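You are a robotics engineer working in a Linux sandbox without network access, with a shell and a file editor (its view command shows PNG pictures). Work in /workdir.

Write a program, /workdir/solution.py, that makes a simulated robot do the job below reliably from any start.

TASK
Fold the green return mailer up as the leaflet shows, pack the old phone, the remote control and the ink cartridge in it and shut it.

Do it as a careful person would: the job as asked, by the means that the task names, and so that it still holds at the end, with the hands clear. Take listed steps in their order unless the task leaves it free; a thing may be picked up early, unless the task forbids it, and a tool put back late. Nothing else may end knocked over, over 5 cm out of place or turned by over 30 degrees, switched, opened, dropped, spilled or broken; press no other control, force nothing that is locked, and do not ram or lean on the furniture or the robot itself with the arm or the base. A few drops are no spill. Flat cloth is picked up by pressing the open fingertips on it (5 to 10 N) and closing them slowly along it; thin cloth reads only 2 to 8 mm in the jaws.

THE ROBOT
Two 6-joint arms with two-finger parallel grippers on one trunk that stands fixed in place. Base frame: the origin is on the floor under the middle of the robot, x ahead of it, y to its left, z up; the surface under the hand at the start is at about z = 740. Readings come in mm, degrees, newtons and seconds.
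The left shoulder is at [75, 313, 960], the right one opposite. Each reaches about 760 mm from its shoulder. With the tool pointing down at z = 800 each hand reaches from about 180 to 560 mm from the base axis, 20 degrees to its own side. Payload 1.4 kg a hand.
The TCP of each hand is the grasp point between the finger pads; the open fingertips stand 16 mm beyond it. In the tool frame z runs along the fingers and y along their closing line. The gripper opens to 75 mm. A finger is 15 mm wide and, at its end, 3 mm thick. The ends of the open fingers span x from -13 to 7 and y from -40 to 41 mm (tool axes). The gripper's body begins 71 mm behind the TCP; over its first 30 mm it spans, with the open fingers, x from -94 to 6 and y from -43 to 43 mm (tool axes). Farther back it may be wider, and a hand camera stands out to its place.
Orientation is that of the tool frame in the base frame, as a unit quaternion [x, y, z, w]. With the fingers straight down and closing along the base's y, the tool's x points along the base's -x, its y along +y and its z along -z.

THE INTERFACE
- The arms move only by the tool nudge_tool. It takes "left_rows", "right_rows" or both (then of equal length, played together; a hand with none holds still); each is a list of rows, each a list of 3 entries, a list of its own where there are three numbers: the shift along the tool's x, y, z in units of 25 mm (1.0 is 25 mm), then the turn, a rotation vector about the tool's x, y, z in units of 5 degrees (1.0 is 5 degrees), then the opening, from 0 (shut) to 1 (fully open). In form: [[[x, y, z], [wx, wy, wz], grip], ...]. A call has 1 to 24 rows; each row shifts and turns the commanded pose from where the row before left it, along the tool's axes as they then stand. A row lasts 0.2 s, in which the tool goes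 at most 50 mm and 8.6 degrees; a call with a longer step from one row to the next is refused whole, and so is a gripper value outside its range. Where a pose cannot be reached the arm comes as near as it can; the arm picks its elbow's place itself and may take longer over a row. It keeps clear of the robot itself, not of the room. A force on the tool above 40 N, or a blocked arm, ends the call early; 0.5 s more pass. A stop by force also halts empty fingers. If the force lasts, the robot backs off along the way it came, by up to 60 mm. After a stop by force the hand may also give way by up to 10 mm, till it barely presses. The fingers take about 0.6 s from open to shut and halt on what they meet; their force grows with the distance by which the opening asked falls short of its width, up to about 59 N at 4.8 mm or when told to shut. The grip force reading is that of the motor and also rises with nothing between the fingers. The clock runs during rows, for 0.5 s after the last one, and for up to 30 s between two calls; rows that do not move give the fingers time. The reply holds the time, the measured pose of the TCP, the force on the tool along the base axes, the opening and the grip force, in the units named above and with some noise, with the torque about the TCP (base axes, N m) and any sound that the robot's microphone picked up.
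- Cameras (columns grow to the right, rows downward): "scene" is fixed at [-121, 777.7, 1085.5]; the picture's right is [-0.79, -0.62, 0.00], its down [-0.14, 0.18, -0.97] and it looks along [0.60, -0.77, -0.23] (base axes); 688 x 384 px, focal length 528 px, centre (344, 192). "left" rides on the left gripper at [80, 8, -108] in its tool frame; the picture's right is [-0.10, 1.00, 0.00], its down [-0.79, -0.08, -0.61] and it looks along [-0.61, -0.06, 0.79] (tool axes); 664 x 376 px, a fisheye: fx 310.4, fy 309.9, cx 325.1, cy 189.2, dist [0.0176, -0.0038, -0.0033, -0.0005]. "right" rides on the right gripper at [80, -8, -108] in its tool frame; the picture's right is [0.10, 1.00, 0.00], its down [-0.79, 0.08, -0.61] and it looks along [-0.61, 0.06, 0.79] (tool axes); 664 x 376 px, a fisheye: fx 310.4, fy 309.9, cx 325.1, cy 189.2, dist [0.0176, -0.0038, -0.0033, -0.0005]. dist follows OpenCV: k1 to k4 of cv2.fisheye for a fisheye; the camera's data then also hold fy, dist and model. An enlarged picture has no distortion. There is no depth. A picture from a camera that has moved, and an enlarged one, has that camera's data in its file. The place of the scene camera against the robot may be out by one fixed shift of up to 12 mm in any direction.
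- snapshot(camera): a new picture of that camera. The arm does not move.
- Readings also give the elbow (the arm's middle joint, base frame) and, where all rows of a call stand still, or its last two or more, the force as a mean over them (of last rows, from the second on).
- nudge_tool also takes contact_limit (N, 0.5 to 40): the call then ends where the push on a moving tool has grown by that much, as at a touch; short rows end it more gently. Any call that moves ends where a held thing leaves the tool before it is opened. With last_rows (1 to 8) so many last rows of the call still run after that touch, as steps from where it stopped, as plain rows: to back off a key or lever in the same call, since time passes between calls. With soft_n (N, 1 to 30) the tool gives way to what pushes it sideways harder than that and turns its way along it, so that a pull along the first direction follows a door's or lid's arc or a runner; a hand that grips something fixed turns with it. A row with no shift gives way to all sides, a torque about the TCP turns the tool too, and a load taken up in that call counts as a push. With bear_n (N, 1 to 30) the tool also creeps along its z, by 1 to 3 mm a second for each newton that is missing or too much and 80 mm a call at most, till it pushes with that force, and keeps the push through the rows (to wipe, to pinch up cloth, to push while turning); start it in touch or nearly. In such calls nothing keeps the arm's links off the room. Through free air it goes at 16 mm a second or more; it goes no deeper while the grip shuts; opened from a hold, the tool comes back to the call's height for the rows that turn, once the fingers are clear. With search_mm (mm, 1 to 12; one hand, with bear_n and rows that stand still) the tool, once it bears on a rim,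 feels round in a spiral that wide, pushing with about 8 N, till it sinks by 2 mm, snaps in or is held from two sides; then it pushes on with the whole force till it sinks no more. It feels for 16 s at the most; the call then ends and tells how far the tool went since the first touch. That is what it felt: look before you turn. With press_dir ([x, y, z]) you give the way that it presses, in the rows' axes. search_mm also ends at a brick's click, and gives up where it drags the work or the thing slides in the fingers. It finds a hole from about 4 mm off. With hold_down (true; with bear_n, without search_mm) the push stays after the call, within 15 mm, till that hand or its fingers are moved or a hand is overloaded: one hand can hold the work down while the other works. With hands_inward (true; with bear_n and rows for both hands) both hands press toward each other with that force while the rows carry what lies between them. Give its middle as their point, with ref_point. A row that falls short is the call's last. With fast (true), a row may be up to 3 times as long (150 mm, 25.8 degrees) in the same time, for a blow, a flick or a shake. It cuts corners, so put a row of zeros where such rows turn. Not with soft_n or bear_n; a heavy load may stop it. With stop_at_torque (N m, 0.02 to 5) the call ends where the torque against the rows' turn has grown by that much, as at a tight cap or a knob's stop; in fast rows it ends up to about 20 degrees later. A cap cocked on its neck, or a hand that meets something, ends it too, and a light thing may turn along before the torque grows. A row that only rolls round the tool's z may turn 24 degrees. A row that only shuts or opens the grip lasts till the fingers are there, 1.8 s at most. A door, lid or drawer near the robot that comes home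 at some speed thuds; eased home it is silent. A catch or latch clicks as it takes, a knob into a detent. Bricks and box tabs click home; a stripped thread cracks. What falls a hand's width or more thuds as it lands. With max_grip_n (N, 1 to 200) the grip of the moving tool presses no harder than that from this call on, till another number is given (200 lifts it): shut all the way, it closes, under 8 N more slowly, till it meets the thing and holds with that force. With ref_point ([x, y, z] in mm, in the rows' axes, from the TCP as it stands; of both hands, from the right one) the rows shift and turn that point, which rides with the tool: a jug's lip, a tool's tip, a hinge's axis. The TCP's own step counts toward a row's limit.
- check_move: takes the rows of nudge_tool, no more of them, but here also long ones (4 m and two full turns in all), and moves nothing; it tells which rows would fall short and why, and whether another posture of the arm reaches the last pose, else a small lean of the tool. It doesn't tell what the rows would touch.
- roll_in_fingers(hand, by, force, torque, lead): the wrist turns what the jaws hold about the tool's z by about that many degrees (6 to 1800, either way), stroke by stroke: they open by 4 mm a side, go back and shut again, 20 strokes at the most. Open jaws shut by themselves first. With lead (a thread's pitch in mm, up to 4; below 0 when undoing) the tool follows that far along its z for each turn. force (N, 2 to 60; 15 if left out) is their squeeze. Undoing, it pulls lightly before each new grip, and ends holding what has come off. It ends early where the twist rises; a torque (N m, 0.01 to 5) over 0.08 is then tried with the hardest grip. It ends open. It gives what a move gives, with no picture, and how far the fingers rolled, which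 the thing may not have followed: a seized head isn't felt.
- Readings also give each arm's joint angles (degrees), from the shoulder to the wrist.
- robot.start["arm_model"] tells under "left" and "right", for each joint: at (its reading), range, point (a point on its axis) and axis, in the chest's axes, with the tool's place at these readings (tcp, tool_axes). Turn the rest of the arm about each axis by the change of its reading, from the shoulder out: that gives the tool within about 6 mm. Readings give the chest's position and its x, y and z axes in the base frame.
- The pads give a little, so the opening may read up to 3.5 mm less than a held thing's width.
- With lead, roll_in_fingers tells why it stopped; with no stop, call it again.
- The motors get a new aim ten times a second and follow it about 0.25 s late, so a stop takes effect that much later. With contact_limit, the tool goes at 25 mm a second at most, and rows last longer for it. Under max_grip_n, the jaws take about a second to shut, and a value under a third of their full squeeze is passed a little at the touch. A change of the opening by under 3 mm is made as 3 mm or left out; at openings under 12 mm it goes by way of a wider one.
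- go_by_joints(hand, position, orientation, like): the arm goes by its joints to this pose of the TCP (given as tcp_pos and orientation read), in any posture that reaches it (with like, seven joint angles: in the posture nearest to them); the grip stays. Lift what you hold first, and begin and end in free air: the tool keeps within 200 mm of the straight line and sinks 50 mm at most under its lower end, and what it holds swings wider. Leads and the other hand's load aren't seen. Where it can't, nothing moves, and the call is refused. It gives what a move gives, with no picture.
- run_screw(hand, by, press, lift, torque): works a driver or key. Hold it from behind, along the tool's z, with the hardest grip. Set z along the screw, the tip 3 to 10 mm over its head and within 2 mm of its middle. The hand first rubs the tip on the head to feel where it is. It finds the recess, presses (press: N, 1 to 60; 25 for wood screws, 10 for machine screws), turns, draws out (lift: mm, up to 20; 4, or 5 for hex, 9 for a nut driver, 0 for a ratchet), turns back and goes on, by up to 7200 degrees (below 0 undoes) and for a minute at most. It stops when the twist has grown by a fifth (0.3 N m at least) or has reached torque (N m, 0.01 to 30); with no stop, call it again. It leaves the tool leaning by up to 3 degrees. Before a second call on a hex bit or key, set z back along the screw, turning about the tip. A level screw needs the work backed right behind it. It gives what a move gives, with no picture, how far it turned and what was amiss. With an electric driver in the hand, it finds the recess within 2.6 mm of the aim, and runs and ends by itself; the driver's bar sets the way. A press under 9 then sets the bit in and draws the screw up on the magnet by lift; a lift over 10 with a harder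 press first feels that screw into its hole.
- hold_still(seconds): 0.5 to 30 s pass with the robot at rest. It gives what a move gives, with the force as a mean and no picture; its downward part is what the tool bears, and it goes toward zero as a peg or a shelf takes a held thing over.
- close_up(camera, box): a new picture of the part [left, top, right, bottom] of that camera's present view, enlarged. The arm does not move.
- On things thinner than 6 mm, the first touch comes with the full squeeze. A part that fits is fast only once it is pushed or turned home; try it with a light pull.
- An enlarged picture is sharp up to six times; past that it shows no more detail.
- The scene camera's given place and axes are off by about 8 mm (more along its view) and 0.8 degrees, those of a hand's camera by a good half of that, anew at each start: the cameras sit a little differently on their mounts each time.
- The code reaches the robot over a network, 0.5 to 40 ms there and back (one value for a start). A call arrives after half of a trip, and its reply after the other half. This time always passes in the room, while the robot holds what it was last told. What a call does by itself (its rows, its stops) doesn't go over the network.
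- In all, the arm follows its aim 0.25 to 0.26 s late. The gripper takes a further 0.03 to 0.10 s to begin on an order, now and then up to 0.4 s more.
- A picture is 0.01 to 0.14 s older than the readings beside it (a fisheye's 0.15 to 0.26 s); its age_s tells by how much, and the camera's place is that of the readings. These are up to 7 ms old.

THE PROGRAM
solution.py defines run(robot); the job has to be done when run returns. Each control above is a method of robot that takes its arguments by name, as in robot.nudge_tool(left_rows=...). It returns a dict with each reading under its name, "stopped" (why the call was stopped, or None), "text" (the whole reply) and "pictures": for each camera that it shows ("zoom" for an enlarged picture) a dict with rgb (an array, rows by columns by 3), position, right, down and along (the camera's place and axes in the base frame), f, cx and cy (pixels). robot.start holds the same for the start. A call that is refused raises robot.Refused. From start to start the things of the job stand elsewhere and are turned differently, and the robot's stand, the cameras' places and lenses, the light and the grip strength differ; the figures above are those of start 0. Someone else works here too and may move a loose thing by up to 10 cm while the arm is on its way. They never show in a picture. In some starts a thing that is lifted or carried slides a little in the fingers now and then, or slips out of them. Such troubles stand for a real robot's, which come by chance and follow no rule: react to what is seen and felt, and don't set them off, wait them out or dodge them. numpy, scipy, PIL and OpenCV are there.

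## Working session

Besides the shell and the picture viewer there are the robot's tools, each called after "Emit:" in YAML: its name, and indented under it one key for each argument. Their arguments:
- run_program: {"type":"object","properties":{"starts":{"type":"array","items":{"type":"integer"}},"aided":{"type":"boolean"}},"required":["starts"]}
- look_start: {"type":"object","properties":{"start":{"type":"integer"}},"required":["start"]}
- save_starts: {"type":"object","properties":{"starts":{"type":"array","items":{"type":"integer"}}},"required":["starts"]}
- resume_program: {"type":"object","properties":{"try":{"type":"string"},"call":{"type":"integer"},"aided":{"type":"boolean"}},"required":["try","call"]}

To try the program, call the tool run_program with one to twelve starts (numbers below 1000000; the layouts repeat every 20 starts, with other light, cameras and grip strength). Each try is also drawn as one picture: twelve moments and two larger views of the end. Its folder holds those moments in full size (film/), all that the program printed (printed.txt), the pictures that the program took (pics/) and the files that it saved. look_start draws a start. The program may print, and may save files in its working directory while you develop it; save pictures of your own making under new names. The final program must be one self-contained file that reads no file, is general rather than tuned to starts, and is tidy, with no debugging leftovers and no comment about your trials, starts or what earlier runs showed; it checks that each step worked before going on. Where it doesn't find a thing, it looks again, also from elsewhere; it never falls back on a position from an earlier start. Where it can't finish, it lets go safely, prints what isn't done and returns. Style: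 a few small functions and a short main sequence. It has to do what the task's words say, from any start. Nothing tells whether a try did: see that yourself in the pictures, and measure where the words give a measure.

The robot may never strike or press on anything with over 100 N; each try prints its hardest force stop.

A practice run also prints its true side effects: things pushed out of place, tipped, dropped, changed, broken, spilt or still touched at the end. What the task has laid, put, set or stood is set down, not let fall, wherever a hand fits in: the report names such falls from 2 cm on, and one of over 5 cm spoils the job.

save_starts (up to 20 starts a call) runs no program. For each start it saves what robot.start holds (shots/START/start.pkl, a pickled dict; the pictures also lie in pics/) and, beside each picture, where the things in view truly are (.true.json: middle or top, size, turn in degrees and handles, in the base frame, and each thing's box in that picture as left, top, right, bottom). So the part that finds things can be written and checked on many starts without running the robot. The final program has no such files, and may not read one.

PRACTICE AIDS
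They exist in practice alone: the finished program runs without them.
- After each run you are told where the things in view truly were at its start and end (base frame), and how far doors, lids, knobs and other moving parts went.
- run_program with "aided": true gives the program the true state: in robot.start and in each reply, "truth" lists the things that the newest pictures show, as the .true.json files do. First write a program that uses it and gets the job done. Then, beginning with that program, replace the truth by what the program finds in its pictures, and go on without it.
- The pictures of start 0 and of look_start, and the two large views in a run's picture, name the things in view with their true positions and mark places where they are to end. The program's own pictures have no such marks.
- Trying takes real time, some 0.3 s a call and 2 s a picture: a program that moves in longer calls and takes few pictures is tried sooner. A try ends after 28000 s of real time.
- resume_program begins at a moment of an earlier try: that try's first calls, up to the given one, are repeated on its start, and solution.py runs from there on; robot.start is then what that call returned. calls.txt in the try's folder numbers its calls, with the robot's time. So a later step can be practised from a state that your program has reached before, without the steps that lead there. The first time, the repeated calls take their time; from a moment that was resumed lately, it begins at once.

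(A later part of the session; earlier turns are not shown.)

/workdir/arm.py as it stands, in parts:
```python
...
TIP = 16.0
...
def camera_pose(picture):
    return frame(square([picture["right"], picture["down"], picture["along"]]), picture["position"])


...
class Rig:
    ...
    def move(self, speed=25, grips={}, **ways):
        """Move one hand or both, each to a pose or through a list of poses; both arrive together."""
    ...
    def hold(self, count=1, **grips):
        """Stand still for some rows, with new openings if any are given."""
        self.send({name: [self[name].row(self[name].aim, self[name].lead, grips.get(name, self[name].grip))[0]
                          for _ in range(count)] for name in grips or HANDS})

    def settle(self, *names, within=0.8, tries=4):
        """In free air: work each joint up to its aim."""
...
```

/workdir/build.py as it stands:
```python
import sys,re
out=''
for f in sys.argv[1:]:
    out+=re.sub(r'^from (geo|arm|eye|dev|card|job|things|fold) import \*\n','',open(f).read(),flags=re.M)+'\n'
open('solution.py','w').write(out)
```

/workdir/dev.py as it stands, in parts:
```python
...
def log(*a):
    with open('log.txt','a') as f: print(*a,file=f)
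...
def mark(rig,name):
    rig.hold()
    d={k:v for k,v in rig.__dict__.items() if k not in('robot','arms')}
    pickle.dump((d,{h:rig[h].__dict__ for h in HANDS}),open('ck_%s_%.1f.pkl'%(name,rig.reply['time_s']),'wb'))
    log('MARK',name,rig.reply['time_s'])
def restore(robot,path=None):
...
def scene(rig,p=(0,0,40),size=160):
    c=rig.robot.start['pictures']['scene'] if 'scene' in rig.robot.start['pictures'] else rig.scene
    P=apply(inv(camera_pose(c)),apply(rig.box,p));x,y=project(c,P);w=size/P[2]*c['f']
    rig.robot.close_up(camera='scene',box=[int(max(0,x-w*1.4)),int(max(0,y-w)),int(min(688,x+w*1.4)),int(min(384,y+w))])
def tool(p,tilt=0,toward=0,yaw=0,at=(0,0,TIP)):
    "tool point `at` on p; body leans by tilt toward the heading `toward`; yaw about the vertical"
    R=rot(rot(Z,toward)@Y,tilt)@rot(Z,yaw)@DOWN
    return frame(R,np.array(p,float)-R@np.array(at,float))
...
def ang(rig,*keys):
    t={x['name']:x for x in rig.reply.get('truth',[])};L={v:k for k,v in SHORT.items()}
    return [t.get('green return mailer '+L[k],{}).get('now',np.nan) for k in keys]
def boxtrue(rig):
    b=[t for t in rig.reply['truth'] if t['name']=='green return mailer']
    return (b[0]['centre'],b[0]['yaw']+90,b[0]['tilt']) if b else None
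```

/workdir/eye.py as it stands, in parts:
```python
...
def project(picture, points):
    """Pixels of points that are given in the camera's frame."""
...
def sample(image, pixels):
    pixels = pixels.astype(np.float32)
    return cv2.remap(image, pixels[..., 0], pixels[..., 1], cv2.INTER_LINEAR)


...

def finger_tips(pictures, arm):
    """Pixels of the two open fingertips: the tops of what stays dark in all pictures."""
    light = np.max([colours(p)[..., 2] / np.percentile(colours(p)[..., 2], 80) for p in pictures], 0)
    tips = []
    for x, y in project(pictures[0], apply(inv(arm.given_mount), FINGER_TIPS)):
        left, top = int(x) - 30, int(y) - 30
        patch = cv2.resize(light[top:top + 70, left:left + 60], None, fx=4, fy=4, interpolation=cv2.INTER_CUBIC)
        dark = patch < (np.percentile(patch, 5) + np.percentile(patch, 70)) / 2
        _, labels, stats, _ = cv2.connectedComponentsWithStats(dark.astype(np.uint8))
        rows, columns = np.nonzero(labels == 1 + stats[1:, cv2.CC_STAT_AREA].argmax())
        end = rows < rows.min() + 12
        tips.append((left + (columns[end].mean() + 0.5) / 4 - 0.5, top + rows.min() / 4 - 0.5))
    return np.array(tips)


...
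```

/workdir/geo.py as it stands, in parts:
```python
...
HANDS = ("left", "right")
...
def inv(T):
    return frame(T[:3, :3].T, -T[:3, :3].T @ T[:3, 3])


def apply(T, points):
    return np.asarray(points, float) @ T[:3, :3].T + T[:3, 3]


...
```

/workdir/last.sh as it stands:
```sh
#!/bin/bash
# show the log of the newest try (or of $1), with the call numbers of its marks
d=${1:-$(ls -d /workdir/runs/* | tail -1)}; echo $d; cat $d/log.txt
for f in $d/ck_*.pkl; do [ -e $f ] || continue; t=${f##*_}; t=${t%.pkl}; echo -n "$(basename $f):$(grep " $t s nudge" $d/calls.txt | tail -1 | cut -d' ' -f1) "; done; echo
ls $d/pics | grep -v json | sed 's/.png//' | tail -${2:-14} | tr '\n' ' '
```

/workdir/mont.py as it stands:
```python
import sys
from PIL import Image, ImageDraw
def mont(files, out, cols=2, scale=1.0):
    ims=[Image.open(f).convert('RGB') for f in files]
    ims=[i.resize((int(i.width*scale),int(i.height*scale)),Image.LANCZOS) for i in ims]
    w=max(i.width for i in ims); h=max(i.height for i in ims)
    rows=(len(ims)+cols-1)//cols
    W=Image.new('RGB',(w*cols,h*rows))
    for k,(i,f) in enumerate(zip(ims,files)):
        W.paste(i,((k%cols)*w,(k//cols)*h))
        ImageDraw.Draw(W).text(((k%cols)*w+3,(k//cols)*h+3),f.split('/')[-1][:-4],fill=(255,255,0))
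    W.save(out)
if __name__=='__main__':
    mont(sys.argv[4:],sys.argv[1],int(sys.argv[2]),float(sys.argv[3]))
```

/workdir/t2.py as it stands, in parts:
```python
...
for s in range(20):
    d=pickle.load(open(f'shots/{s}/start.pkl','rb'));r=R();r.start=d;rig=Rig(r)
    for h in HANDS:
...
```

Emit:
resume_program:
  try: "007_start5"
  call: 84
  aided: true

```text
start 5: the program crashed; ended at 120 s after 31 calls; force stops 0; side effects: return box is still touched; return box right inner is still touched; picture: runs/012_start5/film.png
truly, at the start (base frame, mm): green return mailer middle [303.0, 58.0, 741.0], turned -92.0 degrees; old phone middle [527.0, -242.0, 748.0], turned -64.0 degrees; green return mailer inside top [307.0, 57.0, 743.0], turned -92.0 degrees; remote control middle [517.0, 308.0, 748.0], turned -3.0 degrees; ink cartridge middle [599.0, 212.0, 748.0], turned -90.0 degrees; green return mailer right wall top middle [297.0, -117.0, 741.0], turned to 0.0 degrees (shut 90.0, open 0.0); green return mailer right outer wall middle [298.0, -77.0, 741.0], turned to -0.0 degrees (shut 90.0, open 0.0); green return mailer right inner wall middle [295.0, -156.0, 741.0], turned to 0.0 degrees (shut 90.0, open 0.0); green return mailer right back ear middle [390.0, -66.0, 741.0], turned to 0.0 degrees (shut 90.0, open 0.0); green return mailer right front ear middle [207.0, -59.0, 741.0], turned to -0.0 degrees (shut 90.0, open 0.0); green return mailer right lid wing middle [483.0, -63.0, 741.0], turned to 0.0 degrees (shut 90.0, open 0.0); green return mailer back wall middle [397.0, 54.0, 741.0], turned to -0.0 degrees (shut 90.0, open 0.0); green return mailer front wall middle [211.0, 61.0, 741.0], turned to -0.0 degrees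 (shut 90.0, open 0.0); green return mailer lid middle [488.0, 51.0, 741.0], turned to -0.0 degrees (shut 90.0, open 0.0); green return mailer left inner wall middle [311.0, 271.0, 741.0], turned to 0.0 degrees (shut 90.0, open 0.0); green return mailer left back ear middle [399.0, 174.0, 741.0], turned to 0.0 degrees (shut 90.0, open 0.0)
truly, at the end (base frame, mm): green return mailer middle [303.0, 58.0, 741.0], turned -92.0 degrees; old phone middle [527.0, -242.0, 748.0], turned -64.0 degrees; green return mailer inside top [307.0, 57.0, 743.0], turned -92.0 degrees; remote control middle [517.0, 308.0, 748.0], turned -3.0 degrees; ink cartridge middle [599.0, 212.0, 748.0], turned -90.0 degrees; green return mailer right inner wall middle [298.0, -82.0, 778.0], turned to 12.3 degrees (shut 90.0, open 0.0); green return mailer right outer wall middle [298.0, -77.0, 746.0], turned to 6.4 degrees (shut 90.0, open 0.0); green return mailer left outer wall middle [308.0, 192.0, 741.0], turned to 0.0 degrees (shut 90.0, open 0.0); green return mailer front wall middle [211.0, 61.0, 741.0], turned to 0.0 degrees (shut 90.0, open 0.0); green return mailer right wall top middle [297.0, -111.0, 752.0], turned to 121.2 degrees (shut 90.0, open 0.0); green return mailer back wall middle [396.0, 54.0, 741.0], turned to 0.0 degrees (shut 90.0, open 0.0); green return mailer left front ear middle [216.0, 181.0, 741.0], turned to 0.0 degrees (shut 90.0, open 0.0); green return mailer right front ear middle [207.0, -59.0, 742.0], turned to 0.0 degrees (shut 90.0, open 0.0); green return mailer left back ear middle [399.0, 174.0, 742.0], turned to 0.0 degrees (shut 90.0, open 0.0); green return mailer right back ear middle [390.0, -66.0, 742.0], turned to 0.0 degrees (shut 90.0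, open 0.0); green return mailer left wall top middle [310.0, 232.0, 742.0], turned to -0.0 degrees (shut 90.0, open 0.0)
truly, parts that move: green return mailer right wall top turns from 90 (shut) to 0 (open) degrees: 0 at the start, 0 to 121.2 on the way, 121.2 at the end; green return mailer right outer wall turns from 90 (shut) to 0 (open) degrees: -0 at the start, -0 to 7.8 on the way, 6.4 at the end; green return mailer right inner wall turns from 90 (shut) to 0 (open) degrees: 0 at the start, 0 to 17.6 on the way, 12.3 at the end; green return mailer right back ear turns from 90 (shut) to 0 (open) degrees: 0 at the start, 0 to 0 on the way, 0 at the end; green return mailer right front ear turns from 90 (shut) to 0 (open) degrees: -0 at the start, -0 to -0 on the way, 0 at the end; green return mailer right lid wing turns from 90 (shut) to 0 (open) degrees: 0 at the start, 0 to 0 on the way, 0 at the end; green return mailer back wall turns from 90 (shut) to 0 (open) degrees: -0 at the start, -0 to -0 on the way, 0 at the end; green return mailer front wall turns from 90 (shut) to 0 (open) degrees: -0 at the start, -0 to -0 on the way, 0 at the end
Traceback (most recent call last):
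  File "solution.py", line 538, in run
    go(100,55,20)
    ~~^^^^^^^^^^^
  File "solution.py", line 528, in go
    rig.move(right=B@tool((0,-r,z),lean,-90,0,F),speed=speed);rig.hold(1)
    ~~~~~~~~^^^^^^^^^^^^^^^^^^^^^^^^^^^^^^^^^^^^^^^^^^^^^^^^^
  File "solution.py", line 275, in move
    self.play(paths, grips)
    ~~~~~~~~~^^^^^^^^^^^^^^
  File "solution.py", line 263, in play
    self.send(rows)
    ~~~~~~~~~^^^^^^
  File "solution.py", line 241, in send
    raise Failed("a move was cut short: " + reply["text"])
<run_path>.Failed: a move was cut short: time_s: 120.2
left_tcp_pos: [296.2, 95.2, 758.2]
left_orientation: [0.012, 1.0, 0.013, 0.011]
left_ft_force: [0.1, 0.9, 10.2]
left_torque: [0.0, 0.0, -0.01]
left_gripper_width: 0.0
left_grip_force: 43.4
left_joint angles: [37.2, 34.4, 0.0, 114.4, 31.1, 91.9, 35.8]
left_elbow: [195.0, 198.1, 1178.0]
right_tcp_pos: [296.6, -25.1, 828.7]
right_orientation: [0.022, 0.974, 0.226, 0.013]
right_ft_force: [-4.8, -4.6, 1.4]
right_torque: [0.04, -0.05, 0.05]
right_gripper_width: 75.0
right_grip_force: 0.0
right_joint angles: [36.0, 21.9, 0.0, 120.0, 20.3, 70.5, 41.7]
right_elbow: [155.8, -229.9, 1205.0]
right hand out of reach, approached as far as the arm can: row 5 (row 5: the arm would meet the other arm; short by 5.0 mm and 1.0 degrees)
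right joints allow a turn about the tool's z of: [70.0, 0.0]
chest position: [-0.1, 0.1, 960.0]
chest axes: [[1.0, 0.0, 0.0001], [0.0, 1.0, 0.0], [-0.0001, 0.0, 1.0]]
```

```bash
cd /workdir && ./last.sh
```

```text
/workdir/runs/012_start5
restored /workdir/runs/007_start5/ck_edge_92.7.pkl 0.5
 (254, 5, 6) tip [  -0.3 -255.7    3.5] ang [0.0, -0.0, -0.0] edge [249.4   0. ] ([303.0, 58.0, 741.0], -2.0, 0) [-4.  -2.8  1.5]
 (254, 0, 6) tip [  -0.7 -255.4   -0.3] ang [0.0, -0.0, -0.0] edge [249.4   0. ] ([303.0, 58.0, 741.0], -2.0, 0) [ 0.4 -0.7  5.6]
 (246, 0, 6) tip [  -0.8 -254.9   -0.1] ang [0.0, -0.0, -0.0] edge [249.4   0. ] ([303.0, 57.0, 741.0], -2.0, 0) [-3.8 -3.7  3.9]
 (236, 1, 6) tip [  -2.  -246.5   -0.1] ang [0.0, -0.0, -0.0] edge [249.4   0. ] ([303.0, 57.0, 741.0], -2.0, 0) [-2.6 -3.9  2.2]
 (236, 10, 6) tip [  -1.6 -246.    10.9] ang [2.7, 1.2, 0.9] edge [249.1   9.9] ([303.0, 57.0, 741.0], -2.0, 0) [-0.3 -3.3 -3.5]
 (232, 20, 6) tip [  -1.7 -244.8   20.2] ang [4.5, 3.1, 2.8] edge [247.9  19.5] ([303.0, 57.0, 741.0], -2.0, 0) [-0.2 -2.8 -3.4]
 (226, 35, 8) tip [  -1.7 -241.7   35.3] ang [6.9, 6.6, 6.1] edge [244.6  34.3] ([303.0, 58.0, 741.0], -2.0, 0) [ 0.2 -3.9 -4.1]
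 (216, 50, 12) tip [  -1.8 -235.7   48.9] ang [7.8, 11.6, 11.1] edge [238.5  48.4] ([303.0, 58.0, 741.0], -2.0, 0) [-0.3 -1.8 -3.8]
 (204, 62, 20) tip [  -2.1 -219.2   61.1] ang [0.7, 34.5, 16.0] edge [221.5  60.3] ([303.0, 58.0, 741.0], -2.0, 0) [ 4.6 -0.5 -0.1]
 (190, 70, 30) tip [  -2.5 -199.5   72.2] ang [-0.0, 52.7, 16.1] edge [201.2  71.8] ([303.0, 58.0, 741.0], -2.0, 0) [ 3.  -1.5  3.4]
 (170, 70, 35) tip [  -3.2 -163.    77.6] ang [-0.0, 79.8, 17.6] edge [163.4  77.3] ([303.0, 58.0, 741.0], -2.0, 0) [-0.1 -0.4  8.3]
 (150, 65, 35) tip [  -3.  -155.3   62.2] ang [4.0, 89.2, 13.6] edge [150.2  80. ] ([303.0, 58.0, 741.0], -2.0, 0) [-4.6 -4.2  1.1]
 (130, 60, 30) tip [  -3.3 -135.9   56.6] ang [6.5, 107.8, 13.6] edge [124.4  70.6] ([303.0, 58.0, 741.0], -2.0, 0) [-3.9 -4.8  0.2]
MARK under 118.6
ck_under_118.6.pkl:112 
101_right 133_right 134_zoom 
```

```bash
cd /workdir && python3 mont.py v/a.png 2 0.7 runs/012_start5/pics/133_right.png runs/012_start5/pics/134_zoom.png; tail -5 runs/012_start5/calls.txt
```

```text
111 117.8 s nudge_tool
112 118.6 s nudge_tool
113 118.6 s snapshot
114 118.6 s close_up
115 120.2 s nudge_tool
```

View /workdir/v/a.png

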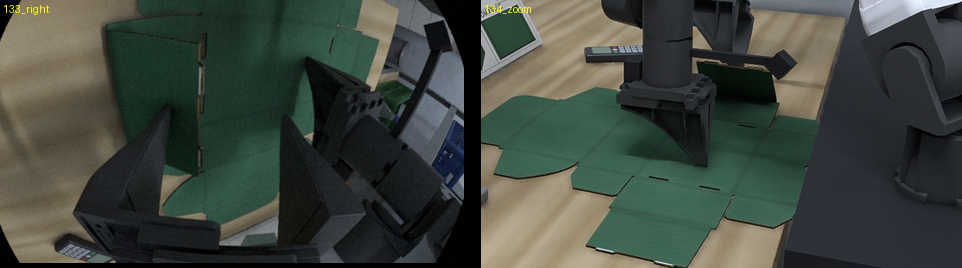

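```bash
cd /workdir && cat fitcol.py; python3 -c "
import numpy as np;np.set_printoptions(precision=0,suppress=True,linewidth=200);print(np.load('col.npy'))
import pickle
s=pickle.load(open('shots/5/start.pkl','rb'));m=s['arm_model']['right']
for k in m: print(k,m[k])"
```

```text
from eye import *
import pickle,glob
from scipy.optimize import least_squares
np.set_printoptions(precision=1,suppress=True,linewidth=200)
s,D=pickle.load(open(glob.glob('runs/*12/probe.pkl')[0],'rb'))
A={h:Arm(s,h) for h in HANDS}
def frames(h,q):
    T,P,ax=A[h].chain(q)
    side=ax[3]; down=T[:3,2]; rad=ax[4]*(1 if h=='left' else -1)
    c=P[4]+rad*((P[5]-P[4])@rad)   # on joint 5's axis, under the roll axis
    w=P[3]+side*((c-P[3])@side); e=P[2]+side*((c-P[2])@side)
    link5=frame(np.c_[rad,np.cross(down,rad),down],c)
    up=np.cross(side,rad); link4=frame(np.c_[rad,side,-up],c)
    f=unit(w-e); fore=frame(np.c_[f,side,np.cross(f,side)],w)
    return np.array([T,link5,link4,fore])
# capsules: link, a, b, radius
CAP=[(0,(95,0,-115),(95,0,-115),18),(0,(-5,0,5),(-5,0,-50),8),(0,(-20,0,-20),(-80,0,-55),10),(0,(-38,0,-95),(-38,0,-125),40),
     (1,(0,0,0),(0,0,30),30),(2,(40,0,0),(75,0,0),30),(2,(0,0,-70),(0,0,-70),35),(3,(-40,0,0),(-200,0,15),30),(0,(20,0,-115),(80,0,-115),5)]
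X0=np.array([[*a,*b,r] for _,a,b,r in CAP],float);LK=np.array([c[0] for c in CAP])
def caps(F,g,P,sgn):
    P=np.broadcast_to(P,(len(F),)+P.shape).copy();LKK=np.r_[LK,0,0]
    P=np.concatenate([P,P[:,1:3]*[1,-1,1,1,-1,1,1]],1)
    for k,sg in((1,1),(2,1),(-2,-1),(-1,-1)): P[:,k,1]+=sg*37.5*g;P[:,k,4]+=sg*37.5*g
    T=F[:,LKK]
    f=lambda p:np.einsum('nkij,nkj->nki',T[...,:3,:3],p)+T[...,:3,3]
    return f(P[...,:3]),f(P[...,3:6]),P[...,6]
def segd(a,b,c,d):
    u=b-a;v=d-c;w=a-c;uu=(u*u).sum(-1)+1e-6;vv=(v*v).sum(-1)+1e-6;uv=(u*v).sum(-1);uw=(u*w).sum(-1);vw=(v*w).sum(-1)
    s=np.clip((uv*vw-vv*uw)/(uu*vv-uv**2+1e-6),0,1);t=np.clip((uv*s+vw)/vv,0,1);s=np.clip((uv*t-uw)/uu,0,1)
    return np.linalg.norm(w+s[...,None]*u-t[...,None]*v,axis=-1)
S=[]
for x in D:
    if x['row'] is None: S.append((x,len(x['Q'])-1,0))
    elif x['row']>5:
        S.append((x,x['row']-2,0));S.append((x,x['row']-1,1 if 'other' in x['why'] else 2))
FL=np.array([frames('left',x['Q'][i]) for x,i,k in S]);FR=np.array([frames('right',x['other']) for x,i,k in S])
kind=np.array([k for _,_,k in S]);gl=np.array([x['g'][0] for x,_,_ in S]);gr=np.array([x['g'][1] for x,_,_ in S])
def clear(x,full=False):
    P=x[:-3].reshape(-1,7);a,b,r=caps(FL,gl,P,1);c,d,q=caps(FR,gr,P,-1)
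    m=segd(a[:,:,None],b[:,:,None],c[:,None],d[:,None])-r[:,:,None]-q[:,None]
    pts=a[:,:,None]+(b-a)[:,:,None]*np.linspace(0,1,5)[:,None]
    dx=pts[...,0]-x[-3];dz=np.maximum(pts[...,2]-x[-2],x[-1]-pts[...,2])
    ped=(np.where((dx>0)&(dz>0),np.hypot(dx,dz),np.maximum(dx,dz)).min(2)-r)
    if full: return m,ped
    return m.min((1,2)),ped.min(1)
x0=np.r_[X0.ravel(),140,900,800]
def res(x):
    m,p=clear(x)
    return np.r_[np.where(kind==0,np.minimum(np.minimum(m,p)-1,0),np.where(kind==1,np.maximum(m+1,0),np.maximum(p+1,0))),(x-x0)*0.06]
if __name__=='__main__':
    x=least_squares(res,x0,loss='soft_l1',f_scale=3,max_nfev=40).x
    r=res(x)[:len(S)];print(x[:-3].reshape(-1,7),x[-3:]);print(len(r),np.percentile(np.abs(r[kind==1]),[50,80,95,99]),np.percentile(np.abs(r[kind==2]),[50,80,95,99]),np.percentile(np.abs(r[kind==0]),[50,80,95,99]))
    m,p=clear(x,True);k=m[kind==1].reshape((kind==1).sum(),-1).argmin(1);n=m.shape[1]
    print(np.bincount(np.r_[k//n,k%n]),np.bincount(p[kind==2].argmin(1)));np.save('col.npy',x)
[  92.   -1. -133.   92.    0. -114.    3.    8.    1.   13.    6.   22.  -66.    0.  -34.    0.   -7.  -99.   20.  -68.    1.  -33.  -34.  -95.  -41.    8. -120.    2.  -14.    1.    8.   15.   -1.
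    9.   29.   70.   -0.   27.   73.    1.   -8.   29.    2.    9.  -74.   -1.   15.  -86.    2.   11.   -1.   -7. -177.    9.   90.   45.    9.   -6. -115.   98.    5. -124.    1.  164.  870.  795.]
at [33.08, 18.77, 0.0, 89.14, 71.78, 89.46, 32.32]
range [[-148.0, 173.0], [-88.0, 118.0], [0.0, 0.0], [2.0, 175.0], [-88.0, 88.0], [2.0, 178.0], [-118.0, 118.0]]
point [[60.0, -300.0, -40.9], [76.7, -289.1, 0.0], [76.7, -289.1, 0.0], [147.9, -242.7, 250.0], [358.7, -105.4, 231.7], [392.2, -83.6, 157.9], [359.1, -104.8, 122.4]]
axis [[0.0, 0.0, 1.0], [-0.5458, 0.8379, 0.0], [0.0, 0.0, 0.0], [-0.5458, 0.8379, 0.0], [-0.5458, 0.8379, 0.0], [-0.8379, -0.5458, -0.0053], [-0.0007, 0.0108, -0.9999]]
slides [False, False, False, False, False, False, False]
tcp [315.0, -104.0, -8.6]
tool_axes [[-0.9999, -0.0134, 0.0006], [-0.0133, 0.9999, 0.0108], [-0.0007, 0.0108, -0.9999]]
```

```bash
cd /workdir && cat > t.py <<'E'
from eye import *
import pickle
out=[]
for s in (12,7,18,4,19,13,11,15):
    S=pickle.load(open(f'shots/{s}/start.pkl','rb'));p=S['pictures']['scene']
    xs=np.arange(900,50,-3.);ys=np.arange(500,-600,-3.)
    P=np.stack([*np.meshgrid(xs,ys,indexing='ij'),np.full((len(xs),len(ys)),741.)],-1)
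    im=sample(p['rgb'],project(p,apply(inv(camera_pose(p)),P)))[...,::-1].copy()
    for x in range(200,900,100): cv2.line(im,(0,(900-x)//3),(8,(900-x)//3),(0,0,255),1);cv2.putText(im,str(x),(9,(900-x)//3+3),0,.3,(0,0,255))
    cv2.line(im,(166,0),(166,283),(255,255,0),1);cv2.putText(im,str(s),(330,20),0,.6,(0,255,255),2)
    out.append(im)
cv2.imwrite('v/a.png',np.vstack([np.hstack(out[:4]),np.hstack(out[4:])]))
E
python3 t.py
```

```text
(no output)
```

View /workdir/v/a.png

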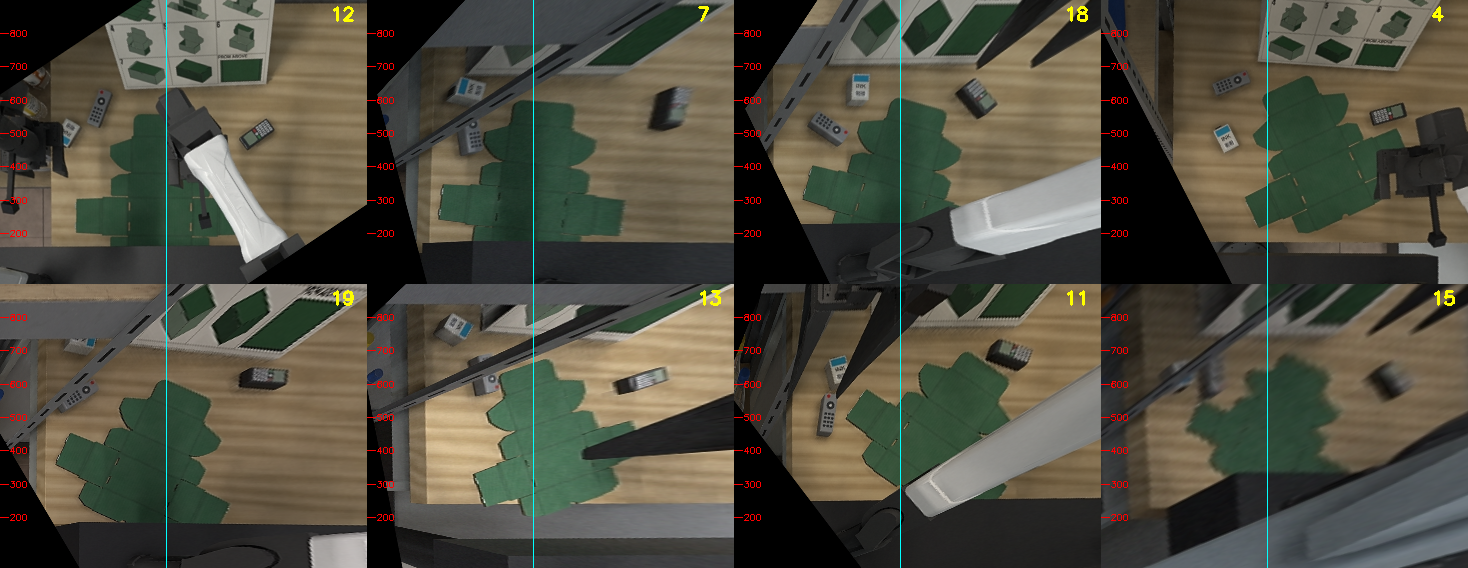

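```bash
cd /workdir
cat >> dev.py <<'E'
def run(robot):
    try: trial(robot)
    except (Failed,robot.Refused) as e: log('FAILED',[l for l in str(e).split('\n') if 'reach' in l or 'stop' in l or 'block' in l] or str(e)[:200])
E
cat > exp.py <<'E'
def trial(robot):
    rig=restore(robot);B=rig.box
    def R(p,lean,toward=-90,yaw=0,speed=6,tag=''):
        rig.move(right=B@tool(p,lean,toward,yaw),speed=speed);rig.hold(1)
        log(tag,np.array(p),lean,'tip',apply(inv(B)@rig['right'].pose,(0,0,TIP)),'B,Lid,rw',ang(rig,'B','Lid','rw'),boxtrue(rig))
    pin=lambda z:B@tool((-35,70,z),35,110,-70)
    rig.move(left=pin(60),right=B@tool((194,-160,60),10,-90),grips={'left':0,'right':0},speed=35)
    rig.move(left=pin(12),right=B@tool((194,-160,12),10,-90),speed=12);rig.settle('left','right')
    rig.move(left=pin(-7),speed=5);rig.robot.snapshot(camera='right')
    R((194,-158,0),10)
    mark(rig,'wing')
    R((194,-140,1),10)
    for a,l in((10,10),(25,15),(40,25),(55,40)):
        R((194,-87-52*np.cos(np.radians(a)),1+60*np.sin(np.radians(a))),l)
    R((194,-125,30),50);R((194,-100,8),50)
    rig.robot.snapshot(camera='right');scene(rig,(100,0,60))
    for a,v in((10,-95),(20,-85),(35,-70),(55,-60),(75,-60),(90,-60),(106,-60)):
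        R((56.5+138*np.cos(np.radians(a))+6*np.sin(np.radians(a)),v,138*np.sin(np.radians(a))),50,speed=10)
    rig.robot.snapshot(camera='right');scene(rig,(50,0,100))
    R((100,-80,140),50,speed=12);rig.hold(10);R((100,-170,140),50,speed=12)
    rig.robot.snapshot(camera='right');scene(rig,(50,0,100));mark(rig,'back')
E
python3 build.py geo.py arm.py eye.py dev.py exp.py
```

```text
(no output)
```

Emit:
resume_program:
  try: "007_start5"
  call: 47
  aided: true

```text
start 5: the program ran to its end; ended at 64 s after 7 calls; force stops 1, the hardest at 40 N; side effects: return box is still touched; picture: runs/013_start5/film.png
truly, at the start (base frame, mm): green return mailer middle [303.0, 58.0, 741.0], turned -92.0 degrees; old phone middle [527.0, -242.0, 748.0], turned -64.0 degrees; green return mailer inside top [307.0, 57.0, 743.0], turned -92.0 degrees; remote control middle [517.0, 308.0, 748.0], turned -3.0 degrees; ink cartridge middle [599.0, 212.0, 748.0], turned -90.0 degrees; green return mailer right wall top middle [297.0, -117.0, 741.0], turned to 0.0 degrees (shut 90.0, open 0.0); green return mailer right outer wall middle [298.0, -77.0, 741.0], turned to -0.0 degrees (shut 90.0, open 0.0); green return mailer right inner wall middle [295.0, -156.0, 741.0], turned to 0.0 degrees (shut 90.0, open 0.0); green return mailer right back ear middle [390.0, -66.0, 741.0], turned to 0.0 degrees (shut 90.0, open 0.0); green return mailer right front ear middle [207.0, -59.0, 741.0], turned to -0.0 degrees (shut 90.0, open 0.0); green return mailer right lid wing middle [483.0, -63.0, 741.0], turned to 0.0 degrees (shut 90.0, open 0.0); green return mailer back wall middle [397.0, 54.0, 741.0], turned to -0.0 degrees (shut 90.0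, open 0.0); green return mailer front wall middle [211.0, 61.0, 741.0], turned to -0.0 degrees (shut 90.0, open 0.0); green return mailer lid middle [488.0, 51.0, 741.0], turned to -0.0 degrees (shut 90.0, open 0.0); green return mailer left inner wall middle [311.0, 271.0, 741.0], turned to 0.0 degrees (shut 90.0, open 0.0); green return mailer left back ear middle [399.0, 174.0, 741.0], turned to 0.0 degrees (shut 90.0, open 0.0)
truly, at the end (base frame, mm): green return mailer middle [305.0, 56.0, 741.0], turned -92.0 degrees; old phone middle [527.0, -242.0, 748.0], turned -64.0 degrees; green return mailer inside top [309.0, 55.0, 743.0], turned -92.0 degrees; remote control middle [517.0, 308.0, 748.0], turned -3.0 degrees; ink cartridge middle [599.0, 212.0, 748.0], turned -90.0 degrees; green return mailer right lid wing middle [485.0, -66.0, 742.0], turned to 0.0 degrees (shut 90.0, open 0.0); green return mailer left front ear middle [218.0, 179.0, 742.0], turned to 0.1 degrees (shut 90.0, open 0.0); green return mailer left outer wall middle [311.0, 190.0, 742.0], turned to 0.1 degrees (shut 90.0, open 0.0); green return mailer front wall middle [213.0, 59.0, 742.0], turned to 0.1 degrees (shut 90.0, open 0.0); green return mailer left wall top middle [312.0, 230.0, 742.0], turned to -0.0 degrees (shut 90.0, open 0.0); green return mailer right back ear middle [392.0, -68.0, 742.0], turned to 0.0 degrees (shut 90.0, open 0.0); green return mailer left back ear middle [402.0, 172.0, 742.0], turned to 0.0 degrees (shut 90.0, open 0.0); green return mailer left inner wall middle [314.0, 269.0, 742.0], turned to -0.0 degrees (shut 90.0, open 0.0); green return mailer back wall middle [398.0, 52.0, 741.0], turned to -0.0 degrees (shut 90.0, open 0.0); green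 return mailer lid middle [490.0, 48.0, 742.0], turned to 0.0 degrees (shut 90.0, open 0.0); green return mailer tuck flap middle [577.0, 45.0, 742.0], turned to 0.0 degrees (shut 90.0, open 0.0)
truly, parts that move: green return mailer right wall top turns from 90 (shut) to 0 (open) degrees: 0 at the start, 0 to 0 on the way, 0 at the end; green return mailer right outer wall turns from 90 (shut) to 0 (open) degrees: -0 at the start, -0 to -0 on the way, -0 at the end; green return mailer right inner wall turns from 90 (shut) to 0 (open) degrees: 0 at the start, 0 to 0 on the way, 0 at the end; green return mailer right back ear turns from 90 (shut) to 0 (open) degrees: 0 at the start, 0 to 0 on the way, 0 at the end; green return mailer right front ear turns from 90 (shut) to 0 (open) degrees: -0 at the start, -0 to -0 on the way, -0 at the end; green return mailer right lid wing turns from 90 (shut) to 0 (open) degrees: 0 at the start, 0 to 0 on the way, 0 at the end; green return mailer back wall turns from 90 (shut) to 0 (open) degrees: -0 at the start, -0 to -0 on the way, -0 at the end; green return mailer front wall turns from 90 (shut) to 0 (open) degrees: -0 at the start, -0 to 0.1 on the way, 0.1 at the end
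```

```bash
cd /workdir && ./last.sh
```

```text
/workdir/runs/013_start5
restored /workdir/runs/007_start5/ck_cal_54.8.pkl 0.3000000000000682
FAILED ['stops so far: 1, the hardest at 40 N', 'stopped in row 4 (left hand): the force on the tool passed its limit at 40 N (the readings are from after the stop); the commanded pose is now the measured one']
ls: cannot access '/workdir/runs/013_start5/pics': No such file or directory
```

```bash
cd /workdir && tail -8 runs/013_start5/calls.txt; ls runs/013_start5/film; python3 mont.py v/a.png 2 0.6 $(ls runs/013_start5/film/* | tail -4)
```

```text
47 54.8 s nudge_tool
48 58.0 s nudge_tool
49 59.5 s nudge_tool
50 60.3 s nudge_tool
51 61.0 s nudge_tool
52 61.8 s nudge_tool
53 62.5 s nudge_tool
54 64.2 s nudge_tool
00_0s.png
01_6s.png
02_13s.png
03_21s.png
04_28s.png
05_35s.png
06_35s.png
07_42s.png
08_47s.png
09_54s.png
10_60s.png
11_64s.png
```

View /workdir/v/a.png

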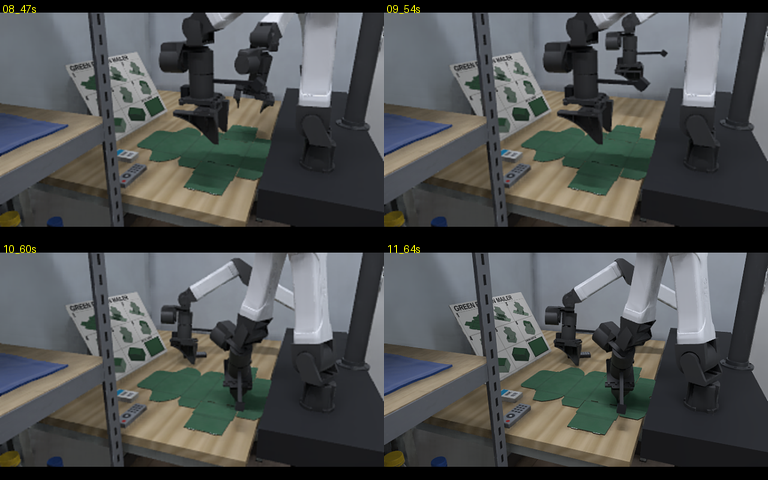

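```bash
cd /workdir && cat > exp.py <<'E'
def trial(robot):
    rig=restore(robot);B=rig.box;D=[]
    def rec(tag):
        rig.hold(3)
        for h in HANDS: D.append((h,rig[h].aim+rig[h].lead,rig[h].q,rig[h].force,rig.reply[h+'_torque']))
        pickle.dump((rig.arms,D),open('stiff.pkl','wb'))
        a=rig['left'];log(tag,apply(inv(B)@a.pose,(0,0,TIP)),a.force,a.aim+a.lead-a.q,boxtrue(rig))
    pin=lambda z,u=-35,v=70:B@tool((u,v,z),35,110,-70)
    rig.move(left=pin(60),right=B@tool((194,-160,60),10,-90),grips={'left':0,'right':0},speed=35);rec('a')
    rig.move(left=pin(12),right=B@tool((194,-160,12),10,-90),speed=12);rec('b');rig.settle('left','right');rec('c')
    for z in(6,3,1,-1,-3,-4):
        rig.move(left=pin(z),speed=3);rec(z)
    for u,v in((-25,70),(-45,70),(-35,80),(-35,60)):
        rig.move(left=pin(-1,u,v),speed=3);rec((u,v))
E
python3 build.py geo.py arm.py eye.py dev.py exp.py
```

```text
(no output)
```

Emit:
resume_program:
  try: "007_start5"
  call: 47

```text
start 5: the program crashed; ended at 59 s after 2 calls; force stops 0; side effects: none; picture: runs/014_start5/film.png
truly, at the start (base frame, mm): green return mailer middle [303.0, 58.0, 741.0], turned -92.0 degrees; old phone middle [527.0, -242.0, 748.0], turned -64.0 degrees; green return mailer inside top [307.0, 57.0, 743.0], turned -92.0 degrees; remote control middle [517.0, 308.0, 748.0], turned -3.0 degrees; ink cartridge middle [599.0, 212.0, 748.0], turned -90.0 degrees; green return mailer right wall top middle [297.0, -117.0, 741.0], turned to 0.0 degrees (shut 90.0, open 0.0); green return mailer right outer wall middle [298.0, -77.0, 741.0], turned to -0.0 degrees (shut 90.0, open 0.0); green return mailer right inner wall middle [295.0, -156.0, 741.0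], turned to 0.0 degrees (shut 90.0, open 0.0); green return mailer right back ear middle [390.0, -66.0, 741.0], turned to 0.0 degrees (shut 90.0, open 0.0); green return mailer right front ear middle [207.0, -59.0, 741.0], turned to -0.0 degrees (shut 90.0, open 0.0); green return mailer right lid wing middle [483.0, -63.0, 741.0], turned to 0.0 degrees (shut 90.0, open 0.0); green return mailer back wall middle [397.0, 54.0, 741.0], turned to -0.0 degrees (shut 90.0, open 0.0); green return mailer front wall middle [211.0, 61.0, 741.0], turned to -0.0 degrees (shut 90.0, open 0.0); green return mailer lid middle [488.0, 51.0, 741.0], turned to -0.0 degrees (shut 90.0, open 0.0); green return mailer left inner wall middle [311.0, 271.0, 741.0], turned to 0.0 degrees (shut 90.0, open 0.0); green return mailer left back ear middle [399.0, 174.0, 741.0], turned to 0.0 degrees (shut 90.0, open 0.0)
truly, at the end (base frame, mm): green return mailer middle [303.0, 58.0, 741.0], turned -92.0 degrees; old phone middle [527.0, -242.0, 748.0], turned -64.0 degrees; green return mailer inside top [307.0, 57.0, 743.0], turned -92.0 degrees; remote control middle [517.0, 308.0, 748.0], turned -3.0 degrees; ink cartridge middle [599.0, 212.0, 748.0], turned -90.0 degrees; green return mailer right lid wing middle [483.0, -63.0, 741.0], turned to 0.0 degrees (shut 90.0, open 0.0); green return mailer left front ear middle [216.0, 181.0, 741.0], turned to -0.0 degrees (shut 90.0, open 0.0); green return mailer left outer wall middle [308.0, 192.0, 741.0], turned to -0.0 degrees (shut 90.0, open 0.0); green return mailer front wall middle [211.0, 61.0, 741.0], turned to -0.0 degrees (shut 90.0, open 0.0); green return mailer left wall top middle [310.0, 232.0, 741.0], turned to 0.0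 degrees (shut 90.0, open 0.0); green return mailer right back ear middle [390.0, -66.0, 741.0], turned to 0.0 degrees (shut 90.0, open 0.0); green return mailer left back ear middle [399.0, 174.0, 741.0], turned to 0.0 degrees (shut 90.0, open 0.0); green return mailer left inner wall middle [311.0, 271.0, 741.0], turned to 0.0 degrees (shut 90.0, open 0.0); green return mailer back wall middle [397.0, 54.0, 741.0], turned to -0.0 degrees (shut 90.0, open 0.0); green return mailer lid middle [488.0, 51.0, 741.0], turned to -0.0 degrees (shut 90.0, open 0.0); green return mailer tuck flap middle [575.0, 47.0, 741.0], turned to -0.0 degrees (shut 90.0, open 0.0)
truly, parts that move: green return mailer right wall top turns from 90 (shut) to 0 (open) degrees: 0 at the start, 0 to 0 on the way, 0 at the end; green return mailer right outer wall turns from 90 (shut) to 0 (open) degrees: -0 at the start, -0 to -0 on the way, -0 at the end; green return mailer right inner wall turns from 90 (shut) to 0 (open) degrees: 0 at the start, 0 to 0 on the way, 0 at the end; green return mailer right back ear turns from 90 (shut) to 0 (open) degrees: 0 at the start, 0 to 0 on the way, 0 at the end; green return mailer right front ear turns from 90 (shut) to 0 (open) degrees: -0 at the start, -0 to -0 on the way, -0 at the end; green return mailer right lid wing turns from 90 (shut) to 0 (open) degrees: 0 at the start, 0 to 0 on the way, 0 at the end; green return mailer back wall turns from 90 (shut) to 0 (open) degrees: -0 at the start, -0 to -0 on the way, -0 at the end; green return mailer front wall turns from 90 (shut) to 0 (open) degrees: -0 at the start, -0 to -0 on the way, -0 at the end
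Traceback (most recent call last):
  File "solution.py", line 525, in run
    try: trial(robot)
         ~~~~~^^^^^^^
  File "solution.py", line 536, in trial
    rig.move(left=pin(60),right=B@tool((194,-160,60),10,-90),grips={'left':0,'right':0},speed=35);rec('a')
                                                                                                  ~~~^^^^^
  File "solution.py", line 533, in rec
    pickle.dump((rig.arms,D),open('stiff.pkl','wb'))
    ~~~~~~~~~~~^^^^^^^^^^^^^^^^^^^^^^^^^^^^^^^^^^^^^
_pickle.PicklingError: Can't pickle <class '<run_path>.Arm'>: import of module '<run_path>' failed
```

```bash
cd /workdir && ./last.sh
```

```text
/workdir/runs/014_start5
restored /workdir/runs/007_start5/ck_cal_54.8.pkl 0.3000000000000682
ls: cannot access '/workdir/runs/014_start5/pics': No such file or directory
```

```bash
cd /workdir && cat > exp.py <<'E'
def trial(robot):
    rig=restore(robot);B=rig.box;D=[]
    def rec(tag):
        rig.hold(3)
        for h in HANDS: D.append((h,rig[h].aim+rig[h].lead,rig[h].q,rig[h].force,rig.reply[h+'_torque']))
        pickle.dump(D,open('stiff.pkl','wb'))
        a=rig['left'];log(tag,apply(inv(B)@a.pose,(0,0,TIP)),a.force,a.aim+a.lead-a.q)
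    def R(p,lean,toward=-90,yaw=0,speed=6,tag=''):
        rig.move(right=B@tool(p,lean,toward,yaw),speed=speed);rig.hold(1)
        log(tag,np.array(p),lean,'tip',apply(inv(B)@rig['right'].pose,(0,0,TIP)),'B,Lid,rw',ang(rig,'B','Lid','rw'),boxtrue(rig))
    pin=lambda z,u=-35,v=70:B@tool((u,v,z),35,110,-70)
    rig.move(left=pin(60),right=B@tool((194,-160,60),10,-90),grips={'left':0,'right':0},speed=35);rec('a')
    rig.move(left=pin(14),right=B@tool((194,-160,12),10,-90),speed=12);rig.settle('left','right');rec('c')
    for z in(9,6,3,1,-1):
        rig.move(left=pin(z),speed=3);rec(z)
        if rig['left'].force[2]>14: break
    rig.robot.snapshot(camera='right')
    R((194,-158,0),10)
    mark(rig,'wing')
    R((194,-140,1),10)
    for a,l in((10,10),(25,15),(40,25),(55,40)):
        R((194,-87-52*np.cos(np.radians(a)),1+60*np.sin(np.radians(a))),l)
    R((194,-125,30),50);R((194,-100,8),50)
    rig.robot.snapshot(camera='right');scene(rig,(100,0,60))
    for a,v in((10,-95),(20,-85),(35,-70),(55,-60),(75,-60),(90,-60),(106,-60)):
        R((56.5+138*np.cos(np.radians(a))+6*np.sin(np.radians(a)),v,138*np.sin(np.radians(a))),50,speed=10)
    rig.robot.snapshot(camera='right');scene(rig,(50,0,100))
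    R((100,-80,140),50,speed=12);rig.hold(10);R((100,-170,140),50,speed=12)
    rig.robot.snapshot(camera='right');scene(rig,(50,0,100));mark(rig,'back')
E
python3 build.py geo.py arm.py eye.py dev.py exp.py
```

```text
(no output)
```

Emit:
resume_program:
  try: "007_start5"
  call: 47
  aided: true

```text
start 5: the program ran to its end; ended at 112 s after 58 calls; force stops 0; side effects: return box is still touched; picture: runs/015_start5/film.png
truly, at the start (base frame, mm): green return mailer middle [303.0, 58.0, 741.0], turned -92.0 degrees; old phone middle [527.0, -242.0, 748.0], turned -64.0 degrees; green return mailer inside top [307.0, 57.0, 743.0], turned -92.0 degrees; remote control middle [517.0, 308.0, 748.0], turned -3.0 degrees; ink cartridge middle [599.0, 212.0, 748.0], turned -90.0 degrees; green return mailer right wall top middle [297.0, -117.0, 741.0], turned to 0.0 degrees (shut 90.0, open 0.0); green return mailer right outer wall middle [298.0, -77.0, 741.0], turned to -0.0 degrees (shut 90.0, open 0.0); green return mailer right inner wall middle [295.0, -156.0, 741.0], turned to 0.0 degrees (shut 90.0, open 0.0); green return mailer right back ear middle [390.0, -66.0, 741.0], turned to 0.0 degrees (shut 90.0, open 0.0); green return mailer right front ear middle [207.0, -59.0, 741.0], turned to -0.0 degrees (shut 90.0, open 0.0); green return mailer right lid wing middle [483.0, -63.0, 741.0], turned to 0.0 degrees (shut 90.0, open 0.0); green return mailer back wall middle [397.0, 54.0, 741.0], turned to -0.0 degrees (shut 90.0, open 0.0); green return mailer front wall middle [211.0, 61.0, 741.0], turned to -0.0 degrees (shut 90.0, open 0.0); green return mailer lid middle [488.0, 51.0, 741.0], turned to -0.0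 degrees (shut 90.0, open 0.0); green return mailer left inner wall middle [311.0, 271.0, 741.0], turned to 0.0 degrees (shut 90.0, open 0.0); green return mailer left back ear middle [399.0, 174.0, 741.0], turned to 0.0 degrees (shut 90.0, open 0.0)
truly, at the end (base frame, mm): green return mailer middle [309.0, 55.0, 741.0], turned -90.0 degrees; old phone middle [527.0, -242.0, 748.0], turned -64.0 degrees; green return mailer inside top [313.0, 55.0, 743.0], turned -90.0 degrees; remote control middle [517.0, 308.0, 748.0], turned -3.0 degrees; ink cartridge middle [599.0, 212.0, 748.0], turned -90.0 degrees; green return mailer left front ear middle [218.0, 175.0, 742.0], turned to 0.0 degrees (shut 90.0, open 0.0); green return mailer left outer wall middle [309.0, 190.0, 742.0], turned to 0.0 degrees (shut 90.0, open 0.0); green return mailer front wall middle [217.0, 55.0, 742.0], turned to 0.0 degrees (shut 90.0, open 0.0); green return mailer left wall top middle [309.0, 230.0, 742.0], turned to -0.0 degrees (shut 90.0, open 0.0); green return mailer left inner wall middle [309.0, 269.0, 742.0], turned to -0.0 degrees (shut 90.0, open 0.0); green return mailer left back ear middle [401.0, 175.0, 742.0], turned to 0.0 degrees (shut 90.0, open 0.0); green return mailer right back ear middle [401.0, -65.0, 742.0], turned to -0.0 degrees (shut 90.0, open 0.0); green return mailer back wall middle [402.0, 55.0, 742.0], turned to -0.0 degrees (shut 90.0, open 0.0); green return mailer right wall top middle [309.0, -120.0, 742.0], turned to -0.0 degrees (shut 90.0, open 0.0); green return mailer right inner wall middle [309.0, -159.0, 742.0], turned to -0.0 degrees (shut 90.0, open 0.0); green return mailer right outer wall middle [309.0, -80.0, 742.0], turned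 to 0.0 degrees (shut 90.0, open 0.0)
truly, parts that move: green return mailer right wall top turns from 90 (shut) to 0 (open) degrees: 0 at the start, 0 to 0 on the way, -0 at the end; green return mailer right outer wall turns from 90 (shut) to 0 (open) degrees: -0 at the start, -0 to -0 on the way, 0 at the end; green return mailer right inner wall turns from 90 (shut) to 0 (open) degrees: 0 at the start, 0 to 0 on the way, -0 at the end; green return mailer right back ear turns from 90 (shut) to 0 (open) degrees: 0 at the start, 0 to 0 on the way, -0 at the end; green return mailer right front ear turns from 90 (shut) to 0 (open) degrees: -0 at the start, -0 to -0 on the way, -0 at the end; green return mailer right lid wing turns from 90 (shut) to 0 (open) degrees: 0 at the start, 0 to 0 on the way, -0 at the end; green return mailer back wall turns from 90 (shut) to 0 (open) degrees: -0 at the start, -0 to -0 on the way, -0 at the end; green return mailer front wall turns from 90 (shut) to 0 (open) degrees: -0 at the start, -0 to -0 on the way, 0 at the end
```

```bash
cd /workdir && ./last.sh
```

```text
/workdir/runs/015_start5
restored /workdir/runs/007_start5/ck_cal_54.8.pkl 0.3000000000000682
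a [-38.2  72.3  56. ] [-0.5  1.3  3.4] [ 0.3  0.6  0.6 -0.7 -1.  -0.7]
c [-36.1  71.6  12.5] [-4.6  1.3  1.5] [-0.1  0.7 -0.6  0.4 -0.7 -0.8]
9 [-39.8  73.4   7.1] [-0.1  0.6  4.1] [-0.1  1.4  0.3 -1.1 -0.7 -0.5]
6 [-40.   73.3   6.6] [-2.1  2.9 11.9] [-0.2  2.3  0.3 -1.8 -0.7 -0.4]
3 [-40.4  72.2   6.3] [-4.3  5.3 20.2] [ 0.1  3.   0.4 -2.5 -0.  -0.5]
 [ 194 -158    0] 10 tip [ 191.  -159.    -0.1] B,Lid,rw [-0.0, -0.0, -0.0] ([304.0, 57.0, 741.0], -2.0, 0)
MARK wing 73.6
 [ 194 -140    1] 10 tip [ 194.6 -144.8    1.6] B,Lid,rw [-0.0, 0.0, -0.0] ([308.0, 57.0, 741.0], 0.0, 0)
 [ 194.  -138.2   11.4] 10 tip [ 195.8 -139.2   12.4] B,Lid,rw [-0.0, 0.0, -0.0] ([308.0, 56.0, 741.0], 0.0, 0)
 [ 194.  -134.1   26.4] 15 tip [ 190.4 -134.3   24.2] B,Lid,rw [-0.0, 0.0, -0.0] ([308.0, 56.0, 741.0], 0.0, 0)
 [ 194.  -126.8   39.6] 25 tip [ 190.7 -127.1   35.2] B,Lid,rw [-0.0, 0.0, -0.0] ([308.0, 56.0, 741.0], 0.0, 0)
 [ 194.  -116.8   50.1] 40 tip [ 191.3 -115.7   46.8] B,Lid,rw [-0.0, 0.0, -0.0] ([308.0, 56.0, 741.0], 0.0, 0)
 [ 194 -125   30] 50 tip [ 191.4 -124.5   29.8] B,Lid,rw [-0.0, 0.0, -0.0] ([309.0, 56.0, 741.0], 0.0, 0)
 [ 194 -100    8] 50 tip [ 192.6 -100.2    7.7] B,Lid,rw [-0.0, 0.0, -0.0] ([309.0, 56.0, 741.0], 0.0, 0)
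 [193.4 -95.   24. ] 50 tip [194.5 -94.5  20.9] B,Lid,rw [-0.0, 0.0, -0.0] ([309.0, 56.0, 741.0], 0.0, 0)
 [188.2 -85.   47.2] 50 tip [185.  -84.8  43.8] B,Lid,rw [-0.0, 0.0, -0.0] ([309.0, 56.0, 741.0], 0.0, 0)
 [173.  -70.   79.2] 50 tip [169.4 -71.   74.3] B,Lid,rw [-0.0, 0.0, -0.0] ([309.0, 56.0, 741.0], 0.0, 0)
 [140.6 -60.  113. ] 50 tip [137.8 -60.2 110.7] B,Lid,rw [-0.0, 0.0, -0.0] ([309.0, 56.0, 741.0], 0.0, 0)
 [ 98.  -60.  133.3] 50 tip [ 97.5 -61.2 131.3] B,Lid,rw [-0.0, 0.0, -0.0] ([309.0, 56.0, 741.0], 0.0, 0)
 [ 62.5 -60.  138. ] 50 tip [ 61.4 -61.6 137.7] B,Lid,rw [-0.0, nan, -0.0] ([309.0, 55.0, 741.0], 0.0, 0)
 [ 24.2 -60.  132.7] 50 tip [ 22.3 -60.3 132.5] B,Lid,rw [-0.0, nan, nan] ([309.0, 55.0, 741.0], 0.0, 0)
 [100 -80 140] 50 tip [ 99.3 -80.1 138.9] B,Lid,rw [-0.0, nan, -0.0] ([309.0, 55.0, 741.0], 0.0, 0)
 [ 100 -170  140] 50 tip [  99.8 -169.2  137.9] B,Lid,rw [-0.0, nan, nan] ([309.0, 55.0, 741.0], 0.0, 0)
MARK back 112.3
ck_back_112.3.pkl:105 ck_wing_73.6.pkl:65 
075_right 096_right 097_zoom 115_right 116_zoom 123_right 124_zoom 
```

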